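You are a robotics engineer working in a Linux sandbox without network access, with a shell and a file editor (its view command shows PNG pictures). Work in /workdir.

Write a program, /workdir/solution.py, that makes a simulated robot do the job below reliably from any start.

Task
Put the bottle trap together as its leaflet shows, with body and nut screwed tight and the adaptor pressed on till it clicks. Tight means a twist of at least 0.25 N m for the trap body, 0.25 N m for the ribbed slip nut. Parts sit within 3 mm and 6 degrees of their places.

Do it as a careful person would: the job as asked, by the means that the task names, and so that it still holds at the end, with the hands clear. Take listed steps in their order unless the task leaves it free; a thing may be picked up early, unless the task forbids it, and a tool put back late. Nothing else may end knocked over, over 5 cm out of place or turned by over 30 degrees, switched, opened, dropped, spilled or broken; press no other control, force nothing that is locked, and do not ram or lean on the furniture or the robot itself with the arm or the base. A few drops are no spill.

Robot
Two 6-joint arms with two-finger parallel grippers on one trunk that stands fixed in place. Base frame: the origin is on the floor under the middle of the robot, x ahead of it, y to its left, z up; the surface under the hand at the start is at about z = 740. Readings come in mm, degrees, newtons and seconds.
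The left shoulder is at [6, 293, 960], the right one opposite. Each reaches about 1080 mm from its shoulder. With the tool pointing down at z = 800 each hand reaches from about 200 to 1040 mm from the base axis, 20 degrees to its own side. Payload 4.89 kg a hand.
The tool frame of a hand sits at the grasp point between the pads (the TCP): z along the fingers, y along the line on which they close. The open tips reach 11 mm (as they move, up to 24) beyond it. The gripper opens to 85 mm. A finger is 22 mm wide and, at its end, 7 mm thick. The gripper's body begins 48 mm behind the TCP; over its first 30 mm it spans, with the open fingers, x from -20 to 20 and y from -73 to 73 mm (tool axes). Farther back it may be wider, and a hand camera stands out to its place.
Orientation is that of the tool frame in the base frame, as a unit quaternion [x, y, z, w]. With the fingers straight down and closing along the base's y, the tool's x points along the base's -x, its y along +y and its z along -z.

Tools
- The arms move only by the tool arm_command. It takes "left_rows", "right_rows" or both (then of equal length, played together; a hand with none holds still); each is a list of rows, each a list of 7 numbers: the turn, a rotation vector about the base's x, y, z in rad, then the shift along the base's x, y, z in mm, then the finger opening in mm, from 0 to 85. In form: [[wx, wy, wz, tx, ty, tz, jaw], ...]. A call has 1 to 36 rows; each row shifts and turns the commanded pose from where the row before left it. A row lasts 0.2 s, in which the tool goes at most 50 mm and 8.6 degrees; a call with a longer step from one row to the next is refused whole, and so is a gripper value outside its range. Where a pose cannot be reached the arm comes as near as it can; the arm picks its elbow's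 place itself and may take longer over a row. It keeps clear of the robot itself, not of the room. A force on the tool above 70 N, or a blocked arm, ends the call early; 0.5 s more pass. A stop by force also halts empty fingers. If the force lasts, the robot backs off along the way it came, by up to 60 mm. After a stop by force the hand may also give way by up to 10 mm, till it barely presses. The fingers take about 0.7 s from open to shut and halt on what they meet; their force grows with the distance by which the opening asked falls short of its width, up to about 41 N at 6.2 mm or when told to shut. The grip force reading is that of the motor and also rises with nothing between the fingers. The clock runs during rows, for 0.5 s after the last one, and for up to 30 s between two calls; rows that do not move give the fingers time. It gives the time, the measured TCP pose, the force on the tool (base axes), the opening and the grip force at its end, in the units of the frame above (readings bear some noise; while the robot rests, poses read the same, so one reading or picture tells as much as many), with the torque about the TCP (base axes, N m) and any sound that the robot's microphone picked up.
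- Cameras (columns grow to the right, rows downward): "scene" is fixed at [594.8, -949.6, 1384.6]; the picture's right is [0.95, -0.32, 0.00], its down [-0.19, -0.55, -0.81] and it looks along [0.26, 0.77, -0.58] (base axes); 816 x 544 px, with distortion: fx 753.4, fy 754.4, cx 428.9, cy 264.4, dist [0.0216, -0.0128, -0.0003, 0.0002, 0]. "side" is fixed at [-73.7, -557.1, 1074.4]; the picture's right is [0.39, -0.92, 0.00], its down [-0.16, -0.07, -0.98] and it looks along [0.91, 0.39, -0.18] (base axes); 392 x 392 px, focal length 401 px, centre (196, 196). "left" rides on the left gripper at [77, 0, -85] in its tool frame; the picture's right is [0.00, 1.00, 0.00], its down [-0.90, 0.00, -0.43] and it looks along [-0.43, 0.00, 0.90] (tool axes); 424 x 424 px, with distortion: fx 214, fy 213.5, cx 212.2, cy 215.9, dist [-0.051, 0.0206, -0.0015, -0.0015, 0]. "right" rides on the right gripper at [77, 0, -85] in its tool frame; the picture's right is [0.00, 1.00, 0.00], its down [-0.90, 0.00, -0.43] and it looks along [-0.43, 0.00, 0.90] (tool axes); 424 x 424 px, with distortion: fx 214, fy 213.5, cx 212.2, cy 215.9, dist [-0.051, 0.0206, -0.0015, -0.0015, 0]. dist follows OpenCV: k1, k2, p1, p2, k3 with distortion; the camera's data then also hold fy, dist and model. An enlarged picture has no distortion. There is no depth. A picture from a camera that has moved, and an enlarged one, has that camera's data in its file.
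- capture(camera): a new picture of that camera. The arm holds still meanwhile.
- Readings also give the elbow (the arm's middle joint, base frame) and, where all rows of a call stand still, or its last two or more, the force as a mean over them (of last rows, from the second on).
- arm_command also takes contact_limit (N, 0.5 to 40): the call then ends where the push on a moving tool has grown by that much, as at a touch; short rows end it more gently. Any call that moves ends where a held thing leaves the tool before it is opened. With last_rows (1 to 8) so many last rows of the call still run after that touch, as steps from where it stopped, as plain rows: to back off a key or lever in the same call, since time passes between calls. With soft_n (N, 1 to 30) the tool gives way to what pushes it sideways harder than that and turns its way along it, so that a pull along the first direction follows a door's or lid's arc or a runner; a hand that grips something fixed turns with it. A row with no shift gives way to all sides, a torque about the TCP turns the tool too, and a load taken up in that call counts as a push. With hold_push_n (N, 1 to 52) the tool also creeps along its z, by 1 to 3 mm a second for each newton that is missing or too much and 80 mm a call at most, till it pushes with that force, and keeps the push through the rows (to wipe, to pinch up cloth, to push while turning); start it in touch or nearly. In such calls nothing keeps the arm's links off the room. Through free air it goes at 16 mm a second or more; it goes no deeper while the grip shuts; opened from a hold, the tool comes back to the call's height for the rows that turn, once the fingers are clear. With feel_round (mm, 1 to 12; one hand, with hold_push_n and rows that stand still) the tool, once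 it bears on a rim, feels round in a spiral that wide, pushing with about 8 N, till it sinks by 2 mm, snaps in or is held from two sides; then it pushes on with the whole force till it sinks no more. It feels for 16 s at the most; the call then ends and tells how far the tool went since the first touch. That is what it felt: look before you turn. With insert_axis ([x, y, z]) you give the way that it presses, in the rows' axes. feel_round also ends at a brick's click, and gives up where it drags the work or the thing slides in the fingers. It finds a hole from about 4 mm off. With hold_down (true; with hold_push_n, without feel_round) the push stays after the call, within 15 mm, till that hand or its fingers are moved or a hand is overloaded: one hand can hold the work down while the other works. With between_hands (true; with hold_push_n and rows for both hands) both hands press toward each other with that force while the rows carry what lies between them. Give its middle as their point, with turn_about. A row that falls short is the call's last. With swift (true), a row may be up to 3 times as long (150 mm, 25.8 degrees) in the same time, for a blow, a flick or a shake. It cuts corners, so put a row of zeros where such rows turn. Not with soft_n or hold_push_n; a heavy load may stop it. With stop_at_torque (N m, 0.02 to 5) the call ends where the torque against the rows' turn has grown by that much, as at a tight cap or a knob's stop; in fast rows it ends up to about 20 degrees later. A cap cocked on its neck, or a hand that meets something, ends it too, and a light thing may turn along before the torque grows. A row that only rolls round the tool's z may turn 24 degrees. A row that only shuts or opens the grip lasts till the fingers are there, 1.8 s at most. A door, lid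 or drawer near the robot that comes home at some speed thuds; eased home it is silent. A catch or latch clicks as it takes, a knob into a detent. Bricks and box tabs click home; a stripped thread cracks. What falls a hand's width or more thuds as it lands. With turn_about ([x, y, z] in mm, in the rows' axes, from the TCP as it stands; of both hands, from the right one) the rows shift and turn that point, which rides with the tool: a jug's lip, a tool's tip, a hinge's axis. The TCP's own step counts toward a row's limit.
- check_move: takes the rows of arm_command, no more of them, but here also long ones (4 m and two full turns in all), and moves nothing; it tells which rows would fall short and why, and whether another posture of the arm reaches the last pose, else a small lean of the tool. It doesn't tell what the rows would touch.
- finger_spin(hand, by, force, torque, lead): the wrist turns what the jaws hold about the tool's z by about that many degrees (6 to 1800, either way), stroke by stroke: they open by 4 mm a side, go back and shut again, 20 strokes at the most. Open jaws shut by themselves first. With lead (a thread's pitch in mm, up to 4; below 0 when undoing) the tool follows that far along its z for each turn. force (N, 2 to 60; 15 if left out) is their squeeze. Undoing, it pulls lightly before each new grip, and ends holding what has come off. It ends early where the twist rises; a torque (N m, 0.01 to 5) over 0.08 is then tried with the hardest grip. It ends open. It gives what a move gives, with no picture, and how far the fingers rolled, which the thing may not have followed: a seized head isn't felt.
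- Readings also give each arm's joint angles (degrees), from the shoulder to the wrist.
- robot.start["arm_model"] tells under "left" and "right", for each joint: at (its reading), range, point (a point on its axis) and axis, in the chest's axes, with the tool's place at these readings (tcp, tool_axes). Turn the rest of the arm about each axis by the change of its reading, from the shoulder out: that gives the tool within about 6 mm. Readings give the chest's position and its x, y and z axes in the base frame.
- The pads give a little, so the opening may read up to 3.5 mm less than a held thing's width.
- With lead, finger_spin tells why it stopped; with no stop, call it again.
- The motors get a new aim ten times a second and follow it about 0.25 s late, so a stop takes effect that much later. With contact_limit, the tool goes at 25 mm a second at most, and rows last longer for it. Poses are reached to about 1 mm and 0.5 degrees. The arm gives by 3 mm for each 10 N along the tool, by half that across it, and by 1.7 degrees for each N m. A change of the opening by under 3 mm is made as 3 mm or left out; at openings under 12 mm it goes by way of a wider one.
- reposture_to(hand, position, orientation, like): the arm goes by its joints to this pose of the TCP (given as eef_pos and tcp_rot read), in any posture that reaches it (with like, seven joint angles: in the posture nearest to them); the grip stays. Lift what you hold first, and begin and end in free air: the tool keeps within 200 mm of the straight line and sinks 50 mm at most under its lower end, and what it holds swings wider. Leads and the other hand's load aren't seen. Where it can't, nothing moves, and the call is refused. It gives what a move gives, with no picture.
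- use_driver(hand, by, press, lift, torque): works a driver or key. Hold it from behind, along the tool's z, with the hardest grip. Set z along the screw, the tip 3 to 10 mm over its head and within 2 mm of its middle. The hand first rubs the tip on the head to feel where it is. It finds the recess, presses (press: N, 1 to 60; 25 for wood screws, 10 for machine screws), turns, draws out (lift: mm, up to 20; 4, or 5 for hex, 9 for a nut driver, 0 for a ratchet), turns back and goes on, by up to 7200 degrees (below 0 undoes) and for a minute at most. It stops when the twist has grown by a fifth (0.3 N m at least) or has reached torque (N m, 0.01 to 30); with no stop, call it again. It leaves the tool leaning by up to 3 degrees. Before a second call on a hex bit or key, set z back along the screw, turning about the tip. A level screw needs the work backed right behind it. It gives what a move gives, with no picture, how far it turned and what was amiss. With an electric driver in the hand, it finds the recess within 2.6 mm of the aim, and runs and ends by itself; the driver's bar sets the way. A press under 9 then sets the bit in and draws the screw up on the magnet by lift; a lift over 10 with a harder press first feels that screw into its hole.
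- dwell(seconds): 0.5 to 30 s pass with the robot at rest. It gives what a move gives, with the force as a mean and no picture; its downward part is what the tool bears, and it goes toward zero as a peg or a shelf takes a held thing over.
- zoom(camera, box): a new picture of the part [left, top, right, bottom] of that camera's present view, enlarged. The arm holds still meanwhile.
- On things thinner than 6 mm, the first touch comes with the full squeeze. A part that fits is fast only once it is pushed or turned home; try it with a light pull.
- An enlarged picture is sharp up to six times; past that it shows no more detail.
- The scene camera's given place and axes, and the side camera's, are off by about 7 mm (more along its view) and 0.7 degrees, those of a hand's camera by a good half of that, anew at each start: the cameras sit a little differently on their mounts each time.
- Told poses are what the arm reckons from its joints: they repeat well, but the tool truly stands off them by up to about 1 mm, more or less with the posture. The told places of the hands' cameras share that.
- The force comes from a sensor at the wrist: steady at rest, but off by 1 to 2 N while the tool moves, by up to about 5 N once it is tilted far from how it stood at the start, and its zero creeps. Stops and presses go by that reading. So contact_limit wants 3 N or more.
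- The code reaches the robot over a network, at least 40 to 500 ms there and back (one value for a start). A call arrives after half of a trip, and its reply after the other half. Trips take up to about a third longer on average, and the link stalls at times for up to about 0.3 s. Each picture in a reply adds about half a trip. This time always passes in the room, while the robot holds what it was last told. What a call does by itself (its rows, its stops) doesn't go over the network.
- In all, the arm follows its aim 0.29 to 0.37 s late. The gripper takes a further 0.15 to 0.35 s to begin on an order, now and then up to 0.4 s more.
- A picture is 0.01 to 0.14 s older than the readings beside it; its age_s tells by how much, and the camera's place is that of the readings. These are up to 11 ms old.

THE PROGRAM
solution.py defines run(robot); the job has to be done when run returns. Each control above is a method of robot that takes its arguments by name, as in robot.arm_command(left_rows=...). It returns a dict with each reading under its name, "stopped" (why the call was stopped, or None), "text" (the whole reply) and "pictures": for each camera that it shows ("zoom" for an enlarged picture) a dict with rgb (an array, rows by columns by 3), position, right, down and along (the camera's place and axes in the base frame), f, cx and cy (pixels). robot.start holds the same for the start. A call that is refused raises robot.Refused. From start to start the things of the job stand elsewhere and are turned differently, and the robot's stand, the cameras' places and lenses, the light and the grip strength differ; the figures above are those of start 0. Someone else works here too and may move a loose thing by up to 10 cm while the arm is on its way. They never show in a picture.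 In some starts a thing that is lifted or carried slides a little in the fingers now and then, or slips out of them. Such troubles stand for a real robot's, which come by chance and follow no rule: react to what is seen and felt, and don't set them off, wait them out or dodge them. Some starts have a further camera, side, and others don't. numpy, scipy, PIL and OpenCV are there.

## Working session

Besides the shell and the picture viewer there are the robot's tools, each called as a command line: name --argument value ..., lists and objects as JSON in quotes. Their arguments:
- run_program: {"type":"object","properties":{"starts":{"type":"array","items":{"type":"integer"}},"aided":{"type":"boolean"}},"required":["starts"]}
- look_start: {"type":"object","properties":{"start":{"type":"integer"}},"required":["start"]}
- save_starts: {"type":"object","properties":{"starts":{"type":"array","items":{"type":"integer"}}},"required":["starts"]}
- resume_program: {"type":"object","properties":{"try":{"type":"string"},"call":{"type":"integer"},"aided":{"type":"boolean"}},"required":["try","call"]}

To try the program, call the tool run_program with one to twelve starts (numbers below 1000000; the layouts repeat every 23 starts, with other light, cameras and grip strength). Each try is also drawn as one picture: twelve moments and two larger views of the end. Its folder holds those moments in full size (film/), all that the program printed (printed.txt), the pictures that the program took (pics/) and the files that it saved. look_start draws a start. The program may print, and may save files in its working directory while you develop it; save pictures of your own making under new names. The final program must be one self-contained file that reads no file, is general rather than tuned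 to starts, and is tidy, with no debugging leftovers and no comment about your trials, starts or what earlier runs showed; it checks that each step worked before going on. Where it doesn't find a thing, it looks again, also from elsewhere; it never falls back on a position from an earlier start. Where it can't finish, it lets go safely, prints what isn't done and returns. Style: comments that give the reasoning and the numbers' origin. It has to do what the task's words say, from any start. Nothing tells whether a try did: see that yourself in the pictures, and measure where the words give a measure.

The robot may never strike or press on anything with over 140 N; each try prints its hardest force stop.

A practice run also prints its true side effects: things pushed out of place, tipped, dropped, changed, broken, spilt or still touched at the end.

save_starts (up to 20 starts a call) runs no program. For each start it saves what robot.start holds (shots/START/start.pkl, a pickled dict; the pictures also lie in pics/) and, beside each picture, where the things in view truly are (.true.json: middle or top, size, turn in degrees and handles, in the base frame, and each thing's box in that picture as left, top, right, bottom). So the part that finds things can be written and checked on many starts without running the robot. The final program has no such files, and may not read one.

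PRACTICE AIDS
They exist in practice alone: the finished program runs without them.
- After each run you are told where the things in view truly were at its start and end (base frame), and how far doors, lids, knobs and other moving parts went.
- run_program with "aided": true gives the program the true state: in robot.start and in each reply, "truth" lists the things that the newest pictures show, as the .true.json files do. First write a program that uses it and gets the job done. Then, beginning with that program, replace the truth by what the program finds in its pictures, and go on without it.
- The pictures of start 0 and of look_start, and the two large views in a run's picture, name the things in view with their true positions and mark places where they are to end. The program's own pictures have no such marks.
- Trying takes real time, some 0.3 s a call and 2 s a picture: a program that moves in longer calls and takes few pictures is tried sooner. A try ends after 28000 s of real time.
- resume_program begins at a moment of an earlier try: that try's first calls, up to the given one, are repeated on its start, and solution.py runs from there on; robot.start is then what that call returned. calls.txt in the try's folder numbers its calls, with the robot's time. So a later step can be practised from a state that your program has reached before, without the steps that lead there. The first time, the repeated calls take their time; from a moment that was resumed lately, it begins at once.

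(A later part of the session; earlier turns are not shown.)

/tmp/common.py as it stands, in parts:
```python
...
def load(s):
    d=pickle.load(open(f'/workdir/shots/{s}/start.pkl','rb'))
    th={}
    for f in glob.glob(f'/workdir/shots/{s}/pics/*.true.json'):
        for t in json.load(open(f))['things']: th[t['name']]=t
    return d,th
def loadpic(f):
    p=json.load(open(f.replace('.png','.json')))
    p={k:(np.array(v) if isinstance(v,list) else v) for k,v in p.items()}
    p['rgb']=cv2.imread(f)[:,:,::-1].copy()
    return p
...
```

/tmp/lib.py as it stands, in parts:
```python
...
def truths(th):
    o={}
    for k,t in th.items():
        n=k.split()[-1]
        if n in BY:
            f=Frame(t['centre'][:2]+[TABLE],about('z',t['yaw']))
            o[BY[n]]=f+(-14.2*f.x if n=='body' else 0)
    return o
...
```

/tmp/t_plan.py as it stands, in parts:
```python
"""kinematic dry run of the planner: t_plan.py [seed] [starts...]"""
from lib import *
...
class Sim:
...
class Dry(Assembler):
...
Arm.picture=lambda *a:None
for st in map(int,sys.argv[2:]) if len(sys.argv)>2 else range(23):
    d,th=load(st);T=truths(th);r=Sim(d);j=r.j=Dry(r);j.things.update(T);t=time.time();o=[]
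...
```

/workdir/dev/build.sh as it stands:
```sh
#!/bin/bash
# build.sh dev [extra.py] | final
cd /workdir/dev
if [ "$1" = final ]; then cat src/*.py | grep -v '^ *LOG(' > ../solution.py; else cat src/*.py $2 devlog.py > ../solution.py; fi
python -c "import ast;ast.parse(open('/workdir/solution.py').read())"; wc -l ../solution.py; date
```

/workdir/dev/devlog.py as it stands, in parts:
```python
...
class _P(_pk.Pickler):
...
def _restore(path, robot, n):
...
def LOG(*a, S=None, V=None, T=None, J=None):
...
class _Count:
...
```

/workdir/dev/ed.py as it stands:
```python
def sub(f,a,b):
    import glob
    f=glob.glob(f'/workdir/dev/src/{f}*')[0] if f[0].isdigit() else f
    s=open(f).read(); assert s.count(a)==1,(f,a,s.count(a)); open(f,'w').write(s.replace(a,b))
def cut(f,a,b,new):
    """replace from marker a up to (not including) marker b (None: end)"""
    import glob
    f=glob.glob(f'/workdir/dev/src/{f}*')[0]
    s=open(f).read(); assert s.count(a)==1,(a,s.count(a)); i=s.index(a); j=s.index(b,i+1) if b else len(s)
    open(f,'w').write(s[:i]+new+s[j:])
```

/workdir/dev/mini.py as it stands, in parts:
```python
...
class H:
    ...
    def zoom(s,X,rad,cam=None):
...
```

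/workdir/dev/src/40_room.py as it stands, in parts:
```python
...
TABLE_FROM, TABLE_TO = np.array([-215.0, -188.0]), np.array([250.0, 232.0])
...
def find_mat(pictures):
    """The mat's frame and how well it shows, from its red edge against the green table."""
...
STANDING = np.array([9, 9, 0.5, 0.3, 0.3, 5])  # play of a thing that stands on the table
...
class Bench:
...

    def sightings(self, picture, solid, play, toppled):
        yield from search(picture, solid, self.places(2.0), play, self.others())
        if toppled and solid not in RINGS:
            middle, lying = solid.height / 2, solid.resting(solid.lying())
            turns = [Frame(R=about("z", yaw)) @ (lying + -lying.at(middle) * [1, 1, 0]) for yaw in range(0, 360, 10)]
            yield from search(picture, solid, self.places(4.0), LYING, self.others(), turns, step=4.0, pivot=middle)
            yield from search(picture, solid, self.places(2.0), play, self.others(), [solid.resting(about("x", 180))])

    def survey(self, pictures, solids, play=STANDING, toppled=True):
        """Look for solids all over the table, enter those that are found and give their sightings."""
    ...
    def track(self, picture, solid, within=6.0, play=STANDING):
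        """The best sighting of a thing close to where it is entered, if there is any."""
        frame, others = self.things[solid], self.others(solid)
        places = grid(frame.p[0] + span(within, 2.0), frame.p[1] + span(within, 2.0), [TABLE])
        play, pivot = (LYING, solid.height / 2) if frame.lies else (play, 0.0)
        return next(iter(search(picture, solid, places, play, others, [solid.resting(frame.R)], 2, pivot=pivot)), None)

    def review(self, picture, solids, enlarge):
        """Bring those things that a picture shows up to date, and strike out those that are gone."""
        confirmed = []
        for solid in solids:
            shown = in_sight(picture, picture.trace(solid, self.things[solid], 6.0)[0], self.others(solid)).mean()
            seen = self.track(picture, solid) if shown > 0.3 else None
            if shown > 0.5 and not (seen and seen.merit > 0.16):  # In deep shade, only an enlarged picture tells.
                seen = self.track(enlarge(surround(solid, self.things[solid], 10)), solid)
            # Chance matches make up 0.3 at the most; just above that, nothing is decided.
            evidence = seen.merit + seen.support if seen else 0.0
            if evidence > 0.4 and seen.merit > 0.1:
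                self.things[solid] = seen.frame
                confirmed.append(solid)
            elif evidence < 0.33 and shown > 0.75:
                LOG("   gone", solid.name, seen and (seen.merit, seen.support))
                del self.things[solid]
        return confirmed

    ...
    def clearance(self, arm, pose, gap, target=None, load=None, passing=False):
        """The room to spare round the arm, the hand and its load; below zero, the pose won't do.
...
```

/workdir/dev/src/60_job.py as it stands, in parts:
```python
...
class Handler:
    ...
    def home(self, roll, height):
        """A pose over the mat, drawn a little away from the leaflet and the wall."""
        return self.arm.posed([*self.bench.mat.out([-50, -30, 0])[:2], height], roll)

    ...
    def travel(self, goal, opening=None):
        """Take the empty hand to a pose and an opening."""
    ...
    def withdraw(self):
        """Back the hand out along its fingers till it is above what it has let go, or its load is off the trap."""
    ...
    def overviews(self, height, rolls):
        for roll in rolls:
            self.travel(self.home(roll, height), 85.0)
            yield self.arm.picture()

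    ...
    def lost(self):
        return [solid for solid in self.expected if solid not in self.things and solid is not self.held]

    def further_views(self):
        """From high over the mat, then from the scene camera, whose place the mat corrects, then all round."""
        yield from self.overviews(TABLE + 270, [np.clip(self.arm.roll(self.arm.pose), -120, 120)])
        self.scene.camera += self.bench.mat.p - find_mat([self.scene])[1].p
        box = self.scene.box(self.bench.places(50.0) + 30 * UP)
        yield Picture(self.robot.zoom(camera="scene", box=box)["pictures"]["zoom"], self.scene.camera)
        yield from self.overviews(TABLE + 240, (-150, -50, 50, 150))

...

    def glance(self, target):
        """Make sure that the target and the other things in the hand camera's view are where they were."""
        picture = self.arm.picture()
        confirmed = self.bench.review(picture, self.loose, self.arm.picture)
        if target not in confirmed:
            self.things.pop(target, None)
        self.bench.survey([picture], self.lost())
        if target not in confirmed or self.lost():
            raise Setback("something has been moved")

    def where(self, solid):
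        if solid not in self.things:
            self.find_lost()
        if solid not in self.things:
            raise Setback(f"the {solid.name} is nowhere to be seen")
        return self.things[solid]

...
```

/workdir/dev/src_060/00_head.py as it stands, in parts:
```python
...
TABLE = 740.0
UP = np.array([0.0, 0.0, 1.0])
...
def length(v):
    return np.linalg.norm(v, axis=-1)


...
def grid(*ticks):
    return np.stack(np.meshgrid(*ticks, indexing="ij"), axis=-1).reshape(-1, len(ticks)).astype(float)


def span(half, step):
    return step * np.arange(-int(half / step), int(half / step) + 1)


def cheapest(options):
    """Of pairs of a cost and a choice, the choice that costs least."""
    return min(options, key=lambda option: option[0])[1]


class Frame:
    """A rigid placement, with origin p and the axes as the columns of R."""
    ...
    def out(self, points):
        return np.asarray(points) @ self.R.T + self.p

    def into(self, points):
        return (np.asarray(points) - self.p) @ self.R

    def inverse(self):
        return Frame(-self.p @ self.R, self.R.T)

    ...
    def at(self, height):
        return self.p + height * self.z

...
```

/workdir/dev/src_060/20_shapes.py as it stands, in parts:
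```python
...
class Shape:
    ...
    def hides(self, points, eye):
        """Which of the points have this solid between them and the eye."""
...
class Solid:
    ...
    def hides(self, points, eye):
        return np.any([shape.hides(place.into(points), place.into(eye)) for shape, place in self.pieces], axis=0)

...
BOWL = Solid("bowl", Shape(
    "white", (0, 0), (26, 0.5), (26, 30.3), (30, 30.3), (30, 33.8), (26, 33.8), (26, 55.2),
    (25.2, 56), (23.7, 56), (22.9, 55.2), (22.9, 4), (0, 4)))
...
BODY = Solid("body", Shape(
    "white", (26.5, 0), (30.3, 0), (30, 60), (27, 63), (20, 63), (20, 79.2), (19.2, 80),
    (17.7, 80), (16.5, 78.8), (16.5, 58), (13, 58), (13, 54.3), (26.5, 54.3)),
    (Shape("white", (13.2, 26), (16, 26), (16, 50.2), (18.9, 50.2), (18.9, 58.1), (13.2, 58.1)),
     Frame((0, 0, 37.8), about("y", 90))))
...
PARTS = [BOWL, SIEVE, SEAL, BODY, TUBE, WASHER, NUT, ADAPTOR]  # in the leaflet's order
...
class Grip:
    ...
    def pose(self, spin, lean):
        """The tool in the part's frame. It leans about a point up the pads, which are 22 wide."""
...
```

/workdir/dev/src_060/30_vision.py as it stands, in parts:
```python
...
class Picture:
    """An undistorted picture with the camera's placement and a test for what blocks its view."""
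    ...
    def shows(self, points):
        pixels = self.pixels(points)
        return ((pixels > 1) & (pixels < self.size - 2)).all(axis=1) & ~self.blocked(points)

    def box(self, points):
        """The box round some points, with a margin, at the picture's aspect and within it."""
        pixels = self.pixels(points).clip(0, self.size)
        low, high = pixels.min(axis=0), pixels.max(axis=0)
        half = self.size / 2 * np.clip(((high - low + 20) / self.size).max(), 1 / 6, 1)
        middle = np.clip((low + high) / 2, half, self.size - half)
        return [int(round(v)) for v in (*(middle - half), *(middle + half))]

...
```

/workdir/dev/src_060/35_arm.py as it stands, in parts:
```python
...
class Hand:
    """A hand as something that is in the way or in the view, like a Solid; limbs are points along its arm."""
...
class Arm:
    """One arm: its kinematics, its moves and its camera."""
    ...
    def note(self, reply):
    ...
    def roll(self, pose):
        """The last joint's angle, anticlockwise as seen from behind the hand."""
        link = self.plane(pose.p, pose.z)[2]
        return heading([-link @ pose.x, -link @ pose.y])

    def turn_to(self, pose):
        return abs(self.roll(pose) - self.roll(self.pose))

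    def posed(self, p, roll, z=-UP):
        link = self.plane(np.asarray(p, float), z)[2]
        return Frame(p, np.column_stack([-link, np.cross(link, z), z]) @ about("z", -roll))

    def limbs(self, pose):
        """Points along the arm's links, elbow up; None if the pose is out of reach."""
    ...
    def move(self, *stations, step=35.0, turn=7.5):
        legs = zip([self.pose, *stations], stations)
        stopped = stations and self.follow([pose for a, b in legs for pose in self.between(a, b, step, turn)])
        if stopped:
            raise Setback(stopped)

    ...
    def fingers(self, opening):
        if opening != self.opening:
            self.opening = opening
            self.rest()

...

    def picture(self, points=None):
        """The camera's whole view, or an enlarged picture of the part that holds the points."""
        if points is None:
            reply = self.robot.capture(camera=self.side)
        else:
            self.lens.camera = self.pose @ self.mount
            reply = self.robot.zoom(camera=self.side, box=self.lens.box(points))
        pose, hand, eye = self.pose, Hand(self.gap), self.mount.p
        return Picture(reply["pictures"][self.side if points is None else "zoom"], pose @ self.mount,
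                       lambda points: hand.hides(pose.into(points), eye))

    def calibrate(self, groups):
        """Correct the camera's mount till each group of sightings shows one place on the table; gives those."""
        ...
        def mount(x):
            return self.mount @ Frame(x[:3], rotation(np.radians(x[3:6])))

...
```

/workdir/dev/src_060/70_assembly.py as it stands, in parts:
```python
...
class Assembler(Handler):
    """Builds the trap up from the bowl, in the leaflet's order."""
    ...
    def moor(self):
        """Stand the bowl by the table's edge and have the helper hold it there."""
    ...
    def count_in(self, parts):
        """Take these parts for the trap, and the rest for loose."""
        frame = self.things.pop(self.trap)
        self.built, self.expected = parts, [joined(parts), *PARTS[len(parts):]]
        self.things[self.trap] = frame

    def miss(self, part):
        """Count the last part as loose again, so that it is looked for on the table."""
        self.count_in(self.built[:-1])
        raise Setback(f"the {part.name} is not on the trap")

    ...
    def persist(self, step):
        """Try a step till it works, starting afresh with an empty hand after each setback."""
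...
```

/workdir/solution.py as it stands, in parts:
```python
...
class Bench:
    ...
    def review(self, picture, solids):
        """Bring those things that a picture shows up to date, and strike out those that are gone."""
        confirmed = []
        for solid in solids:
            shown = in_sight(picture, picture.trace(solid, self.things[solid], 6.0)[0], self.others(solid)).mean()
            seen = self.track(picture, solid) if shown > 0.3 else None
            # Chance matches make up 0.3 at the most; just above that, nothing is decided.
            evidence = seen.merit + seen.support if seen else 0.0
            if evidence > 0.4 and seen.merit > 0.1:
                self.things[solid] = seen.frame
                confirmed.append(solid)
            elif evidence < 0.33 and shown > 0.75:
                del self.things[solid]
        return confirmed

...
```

```bash
cd /workdir/dev; cat > e70.py <<'E'
from ed import *
cut('60','    def further_views(self):','    def glance(self, target):','''    def scene_view(self, places):
        """An enlarged picture of some places from the scene camera, whose own place the mat corrects."""
        self.scene.camera += self.bench.mat.p - find_mat([self.scene])[1].p
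        return Picture(self.robot.zoom(camera="scene", box=self.scene.box(places))["pictures"]["zoom"],
                       self.scene.camera)

    def further_views(self, closely):
        """From high over the mat, from the scene camera, all round, and then of each quarter of the table enlarged."""
        arm, places = self.arm, self.bench.places(50.0) + 30 * UP
        yield from self.overviews(TABLE + 270, [np.clip(arm.roll(arm.pose), -120, 120)])
        yield self.scene_view(places)
        yield from self.overviews(TABLE + 240, (-150, -50, 50, 150))
        for quarter in self.bench.quarters() if closely else ():
            yield self.scene_view(quarter)
            poses = [self.home(roll, TABLE + 270) for roll in span(150, 30)]
            self.travel(cheapest([(arm.turn_to(pose) - 3000 * arm.sees(pose, quarter).mean(), pose) for pose in poses]))
            yield arm.picture(quarter)

    def find_lost(self, closely=False):
        """Look from more and more places for whatever is not where it was."""
        pictures = []
        for picture in self.further_views(closely) if self.lost() else ():
            pictures.append(picture)
            LOG("   seeking", [solid.name for solid in self.lost()])
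            self.bench.survey(pictures[-2:], self.lost())
            if not self.lost():
                break

''')
sub('60','''        if solid not in self.things:
            self.find_lost()
''','''        if solid not in self.things:
            self.find_lost(closely=True)
''')
sub('40','''    def sightings(self, picture, solid, play, toppled):''','''    def quarters(self):
        """Points through the space over each quarter of the table. These overlap, so that no part is cut in two."""
        middle, size = (TABLE_FROM + TABLE_TO) / 2, (TABLE_TO - TABLE_FROM) / 2
        block = grid(*(np.linspace(-BODY.height / 2, side + 10, 7) for side in size), [0, BODY.height])
        return [self.mat.out([*middle, 0] + block * signs) for signs in grid([1, -1], [1, -1], [1])]

    def sightings(self, picture, solid, play, toppled):''')
sub('35','''    def picture(self, points=None):''','''    def sees(self, pose, points):
        """Which points the camera would show from a pose, past the fingers."""
        self.lens.camera = pose @ self.mount
        return self.lens.shows(points) & ~Hand(self.gap).hides(pose.into(points), self.mount.p)

    def picture(self, points=None):''')
sub('70','''        """Count the last part as loose again, so that it is looked for on the table."""
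        self.count_in(self.built[:-1])
''','''        """Count the last part as loose again, and look for it on the table."""
        self.count_in(self.built[:-1])
        self.withdraw()
        self.where(part)
''')
E
python e70.py; ./build.sh dev; cat ll.sh lg.sh
```

```text
1946 ../solution.py
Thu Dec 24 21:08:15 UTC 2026
#!/bin/bash
cat /workdir/runs/$1*/log.txt | grep -v "^ trap" | sed 's/the force on the tool chang/touch/; s/ Tz[-0-9.]*//; s/ y-*[0-9.]*//g' | cut -c1-200 | head -${2:-40}
#!/bin/bash
# lg.sh RUNPREFIX [all]
cd /workdir; date
for r in runs/$1*; do echo "== $r"; if [ "$2" = all ]; then grep -v "^ held\|picked\|^ trap\|^ rim\|^ miss\|^mount\|^survey\|^dock\|^helper \[" $r/log.txt; else grep "SETBACK\|CRASH\|gone\|coax\|^cpu" $r/log.txt; fi | sed 's/the force on the tool chang/touch/; s/ (right hand): the held thing left the tool; the commanded pose is now the measured one/ SLIP/; s/ (left hand): the held thing left the tool; the commanded pose is now the measured one/ SLIP/; s/the held thing left the too//; s/the twist at the wrist rose to the torque asked for/OK/; s/ Tz[-0-9.]*//' | cut -c1-210 | head -${3:-50}; done
```

```bash
cd /workdir/dev; python - <<'E'
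from ed import *
sub('70','''        self.count_in(self.built[:-1])
        self.withdraw()
''','''        self.withdraw()
        self.count_in(self.built[:-1])
''')
E
cat > mk4.py <<'E'
"""state for resuming 060_start3033 with the body lost"""
import sys,base64,zlib,io,glob
from common import load,loadpic
exec(''.join(open(f).read() for f in sorted(glob.glob('src/*.py')))+open('devlog.py').read())
LOG=lambda *a,**k:print(*a)
d0,th=load(3033)
class F: start=d0
j=Assembler(_Count(F));a=j.arm
d='/workdir/runs/060_start3033/pics/'
def P(f):
    p=Picture(loadpic(d+f+'.png'));pose=p.camera@a.mount.inverse();eye=a.mount.p
    p.blocked=lambda q:Hand(85).hides(pose.into(q),eye);return p
pics=[P(f) for f in ('005_right','008_right','011_right')]
j.bench.mat=find_mat(pics)[1];afloat=STANDING+[0,0,9,0,0,0]
groups=j.bench.survey(pics,PARTS,afloat,toppled=False)
solid=min(j.things,key=lambda s:length(j.things[s].p-j.home(0,TABLE).p))
close=[j.bench.track(P(f+'_zoom'),solid,20.,afloat) for f in ('015','017','020','022','025','027')]
for g,pl in zip(groups,a.calibrate(groups+[close])): j.things[g[0].solid]=Frame([*pl,TABLE],j.things[g[0].solid].R)
jpg=base64.b64encode(cv2.imencode('.jpg',(np.exp(j.scene.log)-20).clip(0,255).astype('u1'))[1].tobytes()).decode()
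for p in (j.scene,j.arm.lens,j.helper.lens): p.log=None;p.slopes={}
o=io.BytesIO();_P(o).dump(j);b=base64.b64encode(zlib.compress(o.getvalue())).decode();print(len(b),len(jpg))
open('x4.py','w').write("\nSTATE = '%s'\nJPG = '%s'\n"%(b,jpg)+'''
def run(robot):
    import base64
    j = _restore(STATE, robot, 1)
    j.scene.log = np.log(cv2.imdecode(np.frombuffer(base64.b64decode(JPG), 'u1'), 1).astype(np.float32) + 20)
    r = robot.dwell(seconds=0.5)
    j.arm.note(r); j.helper.note(r); j.arm.opening = j.arm.gap; j.helper.opening = 0.0
    j.bench.hands = [(Hand(j.helper.gap, j.helper.limbs(j.helper.pose)), j.helper.pose)]
    j.things[BOWL] = Frame([*j.helper.pose.at(14)[:2], TABLE])
    for p in PARTS[1:4]: del j.things[p]
    j.count_in(PARTS[:4])
    try: j.miss(BODY)
    except Setback as e: LOG("SETBACK", e)
    if BODY in j.things: j.persist(partial(j.add, BODY))
''')
E
python mk4.py && ./build.sh dev x4.py
```

```text
mount [-3.26  1.06 -7.56 -0.09  0.15  0.01] 0.32249797812496894 [ 0.3   0.27 -0.84 -0.56  0.24 -0.19  0.   -0.69 -0.29]
3812 162212
1963 ../solution.py
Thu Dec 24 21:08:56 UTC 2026
```

resume_program --try "060_start3033" --call 178

```text
start 3033: the program ran to its end; ended at 706 s after 61 calls; force stops 0; side effects: trap bowl is still touched; picture: runs/065_start3033/film.png
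truly, at the start (base frame, mm): trap bowl middle [800.0, -333.0, 768.0], turned -40.0 degrees; scrap sieve middle [801.0, -189.0, 775.0], turned -20.0 degrees; bowl seal middle [646.0, -212.0, 743.0], turned -156.0 degrees; inlet tube middle [871.0, -435.0, 785.0], turned 114.0 degrees; tube washer middle [937.0, -241.0, 743.0], turned -133.0 degrees; trap body middle [958.0, -375.0, 780.0], turned 127.0 degrees; ribbed slip nut middle [750.0, -392.0, 752.0], turned -29.0 degrees; waste adaptor middle [680.0, -312.0, 758.0], turned 67.0 degrees; wooden linen tray middle [608.0, -566.0, 751.0], turned -135.0 degrees; hand towel middle [410.0, -668.0, 760.0], its own corners [[505.0, -706.0, 741.0], [473.0, -614.0, 741.0], [255.0, -668.0, 741.0], [425.0, -650.0, 768.0]], 24% lying open
truly, at the end (base frame, mm): trap bowl middle [695.0, -203.0, 768.0], turned -45.0 degrees; scrap sieve middle [695.0, -203.0, 779.0], turned -68.0 degrees; bowl seal middle [694.0, -203.0, 777.0], turned 104.0 degrees; inlet tube middle [871.0, -435.0, 785.0], turned 114.0 degrees; tube washer middle [937.0, -241.0, 743.0], turned -133.0 degrees; trap body middle [706.0, -194.0, 821.0], turned 41.0 degrees; ribbed slip nut middle [750.0, -392.0, 752.0], turned -29.0 degrees; waste adaptor middle [680.0, -312.0, 758.0], turned 67.0 degrees; wooden linen tray middle [608.0, -566.0, 751.0], turned -135.0 degrees
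```

```bash
cd /workdir/dev; cp cand_060.py ../solution.py; ./ll.sh 065 60; ls ../runs/065_start3033/pics | grep png | tr '\n' ' '
```

```text
 seeking ['body']
 seeking ['body']
 seeking ['body']
 seeking ['body']
 seeking ['body']
 seeking ['body']
 seeking ['body']
 seeking ['body']
SETBACK the body is not on the trap
 inspect body 89.85 (157.79 0.60 [-0.06 -0.03 0.05]) v1
 inspect body 90.15 (-32.57 0.21 [ 7.63 12.03 1.47]) v2
picked body [-0.05 -0.39 0.53] lean 45.50 roll 63.85 | #27 t572 z780.1 F[-0.4, -0.2, 0.3] g40.0/34  
 held body 0.56 0.56 moved [-0.04 -0.3 0.22] axis [46.86 -1.7 ] v3
 carry 20.44 2.37
 held body 0.59 0.59 moved [ 0.03 -0.03 0.09] axis [46.84 -1.68] v4
set down body [ 817.61 -280.03 740.39] 0.00 | #33 t586 z827.4 F[0.9, -0.5, 0.3] g40.0/34  touch 
 left
 inspect body 0.05 (144.94 0.56 [-0.36 0.28 -0.57]) v5
 inspect body 179.95 (-57.99 0.15 [-1.56 1.84 0.1 ]) v6
picked body [ 0.08 -0.24 -0.07] lean 0.00 roll 147.00 | #43 t605 z828.2 F[0, 0.7, 0.7] g38.4/38  
 carry 19.80 14.25
 rim bowl 0.71 [-0.36 -0.47 55.63] 0.57
 held body 0.58 0.58 moved [ 0.17 -1.49 0.24] axis [0.17 0.03] v8
 held body 0.59 0.59 moved [ 0.06 0.05 -0.04] axis [0.13 0. ] v9
put body proud -1.09 [-0.13 -0.37 45.91] | #51 t626 z875.0 F[-0.1, 0.4, 5.2] g38.4/38  
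spin the twist at the wrist rose to the torque asked for 722.00 None 871.70
 gauge body -0.76 | #57 t701 z884.6 F[0.4, 1.2, 2.4] g27.2/0  touch 
 outlet (0.53 40.92)
cpu 82.02
221_right.png 222_zoom.png 226_right.png 229_right.png 231_right.png 234_right.png 235_zoom.png 237_zoom.png 242_right.png 243_zoom.png 244_zoom.png 249_zoom.png 251_zoom.png 259_right.png 260_zoom.png 268_zoom.png 269_zoom.png 271_zoom.png 284_zoom.png 
```

View /workdir/runs/065_start3033/film.png

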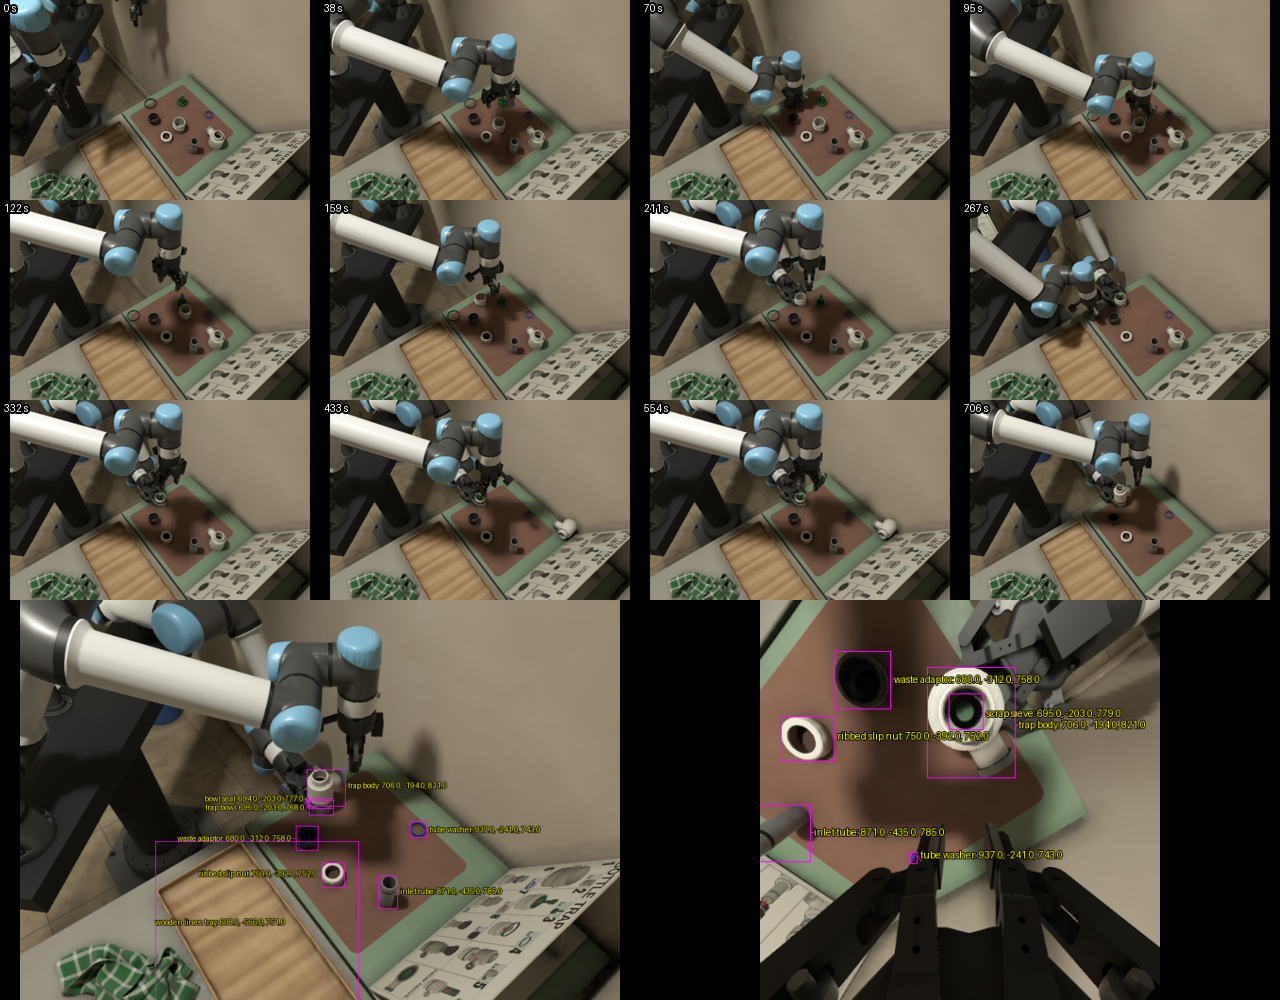

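```bash
cd /workdir/dev; cat > t_views.py <<'E'
src=open('t_plan.py').read();exec(src[:src.index('for st in map(int')])
Dry.scene_view=lambda s,p:None
for st in range(23):
    d,th=load(st);r=Sim(d);j=r.j=Dry(r);j.things.update(truths(th));o=[]
    try:
        j.helper.move(j.helper.posed([330,.36*j.helper.base[1],1100],0));j.arm.move(j.home(0,950));j.moor()
        for p in PARTS[1:7]: del j.things[p]
        j.count_in(PARTS[:7]);o=[]
        Arm.picture=lambda a,q=None:q is not None and o.append('%d:%.2f/%d'%(a.roll(a.pose),a.sees(a.pose,q).mean(),j.bench.clearance(a,a.pose,85)))
        list(j.further_views(True))
    except Setback as e: o.append('!!!! '+str(e))
    print(st,*o,flush=True)
E
timeout 550 python t_views.py
```

```text
0 -29:0.85/124 -59:0.96/106 0:0.93/140 -89:0.99/103
1 -29:0.84/89 -59:0.98/107 0:0.93/81 89:0.99/106
2 -29:0.84/91 -59:0.96/108 0:0.93/79 89:0.99/97
3 0:0.84/93 -59:0.90/93 -30:0.92/110 -89:0.99/79
4 -29:0.83/127 -59:0.98/108 0:0.92/137 29:0.97/116
5 0:0.83/122 -59:0.91/96 0:0.92/122 -89:0.99/90
6 0:0.83/80 -59:0.91/111 0:0.92/80 -89:0.99/94
7 -29:0.85/97 -59:0.94/114 0:0.92/93 -89:0.99/128
8 -29:0.84/117 -59:0.96/98 0:0.93/119 -89:0.99/90
9 30:0.84/68 -29:0.92/68 0:0.92/68 -59:0.99/68
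10 0:0.85/82 -59:0.92/102 0:0.93/82 -89:0.99/86
11 0:0.83/122 -59:0.91/96 -30:0.92/113 -89:0.99/90
12 -29:0.88/100 -59:0.98/100 0:0.93/84 29:0.97/76
13 30:0.86/84 0:0.90/84 0:0.92/84 89:0.99/81
14 30:0.86/84 0:0.90/84 0:0.92/84 -59:0.99/84
15 -29:0.85/102 -59:0.96/114 0:0.94/101 -89:0.99/134
16 30:0.84/91 0:0.89/91 0:0.92/91 -89:0.99/90
17 30:0.88/82 0:0.90/82 89:0.95/82 90:0.99/82
18 -29:0.85/91 -59:0.96/109 0:0.92/79 -89:0.99/96
19 0:0.83/84 -59:0.91/114 -30:0.92/96 -119:0.99/88
20 0:0.84/80 -59:0.92/111 0:0.93/80 -89:0.99/94
21 0:0.85/129 -59:0.92/98 -30:0.92/116 -89:0.99/94
22 -29:0.82/99 -59:0.95/115 0:0.93/97 -89:0.99/135
```

```bash
cd /workdir/dev; python - <<'E'
from ed import *
sub('60','''            self.travel(cheapest([(arm.turn_to(pose) - 3000 * arm.sees(pose, quarter).mean(), pose) for pose in poses]))
''','''            self.travel(cheapest([(-arm.sees(pose, quarter).sum(), pose) for pose in poses]))
''')
sub('40','''        """Bring those things that a picture shows up to date, and strike out those that are gone."""
''','''        """Bring those things that a picture shows up to date, and strike out those that are gone.

        enlarge takes a closer picture round some points: in deep shade, only that tells.
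        """
''')
sub('40','''seen.merit > 0.16):  # In deep shade, only an enlarged picture tells.
''','''seen.merit > 0.16):
''')
E
timeout 400 python t_views.py | grep -c '!!!!'; ./build.sh final; cd ..; awk 'length>120' solution.py; grep -n "LOG\|open(\|truth\|pickle" solution.py; python -m pyflakes solution.py 2>&1 | head; cp solution.py dev/cand_066.py; rm -rf dev/src_066; cp -r dev/src dev/src_066; diff dev/cand_060.py solution.py
```

```text
0
1860 ../solution.py
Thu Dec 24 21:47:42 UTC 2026
python3.13: No module named pyflakes
757a758,762
>     def sees(self, pose, points):
>         """Which points the camera would show from a pose, past the fingers."""
>         self.lens.camera = pose @ self.mount
>         return self.lens.shows(points) & ~Hand(self.gap).hides(pose.into(points), self.mount.p)
> 
855a861,866
>     def quarters(self):
>         """Points through the space over each quarter of the table. These overlap, so that no part is cut in two."""
>         middle, size = (TABLE_FROM + TABLE_TO) / 2, (TABLE_TO - TABLE_FROM) / 2
>         block = grid(*(np.linspace(-BODY.height / 2, side + 10, 7) for side in size), [0, BODY.height])
>         return [self.mat.out([*middle, 0] + block * signs) for signs in grid([1, -1], [1, -1], [1])]
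> 
893,894c904,908
<     def review(self, picture, solids):
<         """Bring those things that a picture shows up to date, and strike out those that are gone."""
---
>     def review(self, picture, solids, enlarge):
>         """Bring those things that a picture shows up to date, and strike out those that are gone.
> 
>         enlarge takes a closer picture round some points: in deep shade, only that tells.
>         """
898a913,914
>             if shown > 0.5 and not (seen and seen.merit > 0.16):
>                 seen = self.track(enlarge(surround(solid, self.things[solid], 10)), solid)
1169,1171c1185,1186
<     def further_views(self):
<         """From high over the mat, then from the scene camera, whose place the mat corrects, then all round."""
<         yield from self.overviews(TABLE + 270, [np.clip(self.arm.roll(self.arm.pose), -120, 120)])
---
>     def scene_view(self, places):
>         """An enlarged picture of some places from the scene camera, whose own place the mat corrects."""
1173,1174c1188,1195
<         box = self.scene.box(self.bench.places(50.0) + 30 * UP)
<         yield Picture(self.robot.zoom(camera="scene", box=box)["pictures"]["zoom"], self.scene.camera)
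---
>         return Picture(self.robot.zoom(camera="scene", box=self.scene.box(places))["pictures"]["zoom"],
>                        self.scene.camera)
> 
>     def further_views(self, closely):
>         """From high over the mat, from the scene camera, all round, and then of each quarter of the table enlarged."""
>         arm, places = self.arm, self.bench.places(50.0) + 30 * UP
>         yield from self.overviews(TABLE + 270, [np.clip(arm.roll(arm.pose), -120, 120)])
>         yield self.scene_view(places)
1175a1197,1201
>         for quarter in self.bench.quarters() if closely else ():
>             yield self.scene_view(quarter)
>             poses = [self.home(roll, TABLE + 270) for roll in span(150, 30)]
>             self.travel(cheapest([(-arm.sees(pose, quarter).sum(), pose) for pose in poses]))
>             yield arm.picture(quarter)
1177c1203
<     def find_lost(self):
---
>     def find_lost(self, closely=False):
1180c1206
<         for picture in self.further_views() if self.lost() else ():
---
>         for picture in self.further_views(closely) if self.lost() else ():
1189c1215
<         confirmed = self.bench.review(picture, self.loose)
---
>         confirmed = self.bench.review(picture, self.loose, self.arm.picture)
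1198c1224
<             self.find_lost()
---
>             self.find_lost(closely=True)
1628c1654,1655
<         """Count the last part as loose again, so that it is looked for on the table."""
---
>         """Count the last part as loose again, and look for it on the table."""
>         self.withdraw()
1629a1657
>         self.where(part)
```

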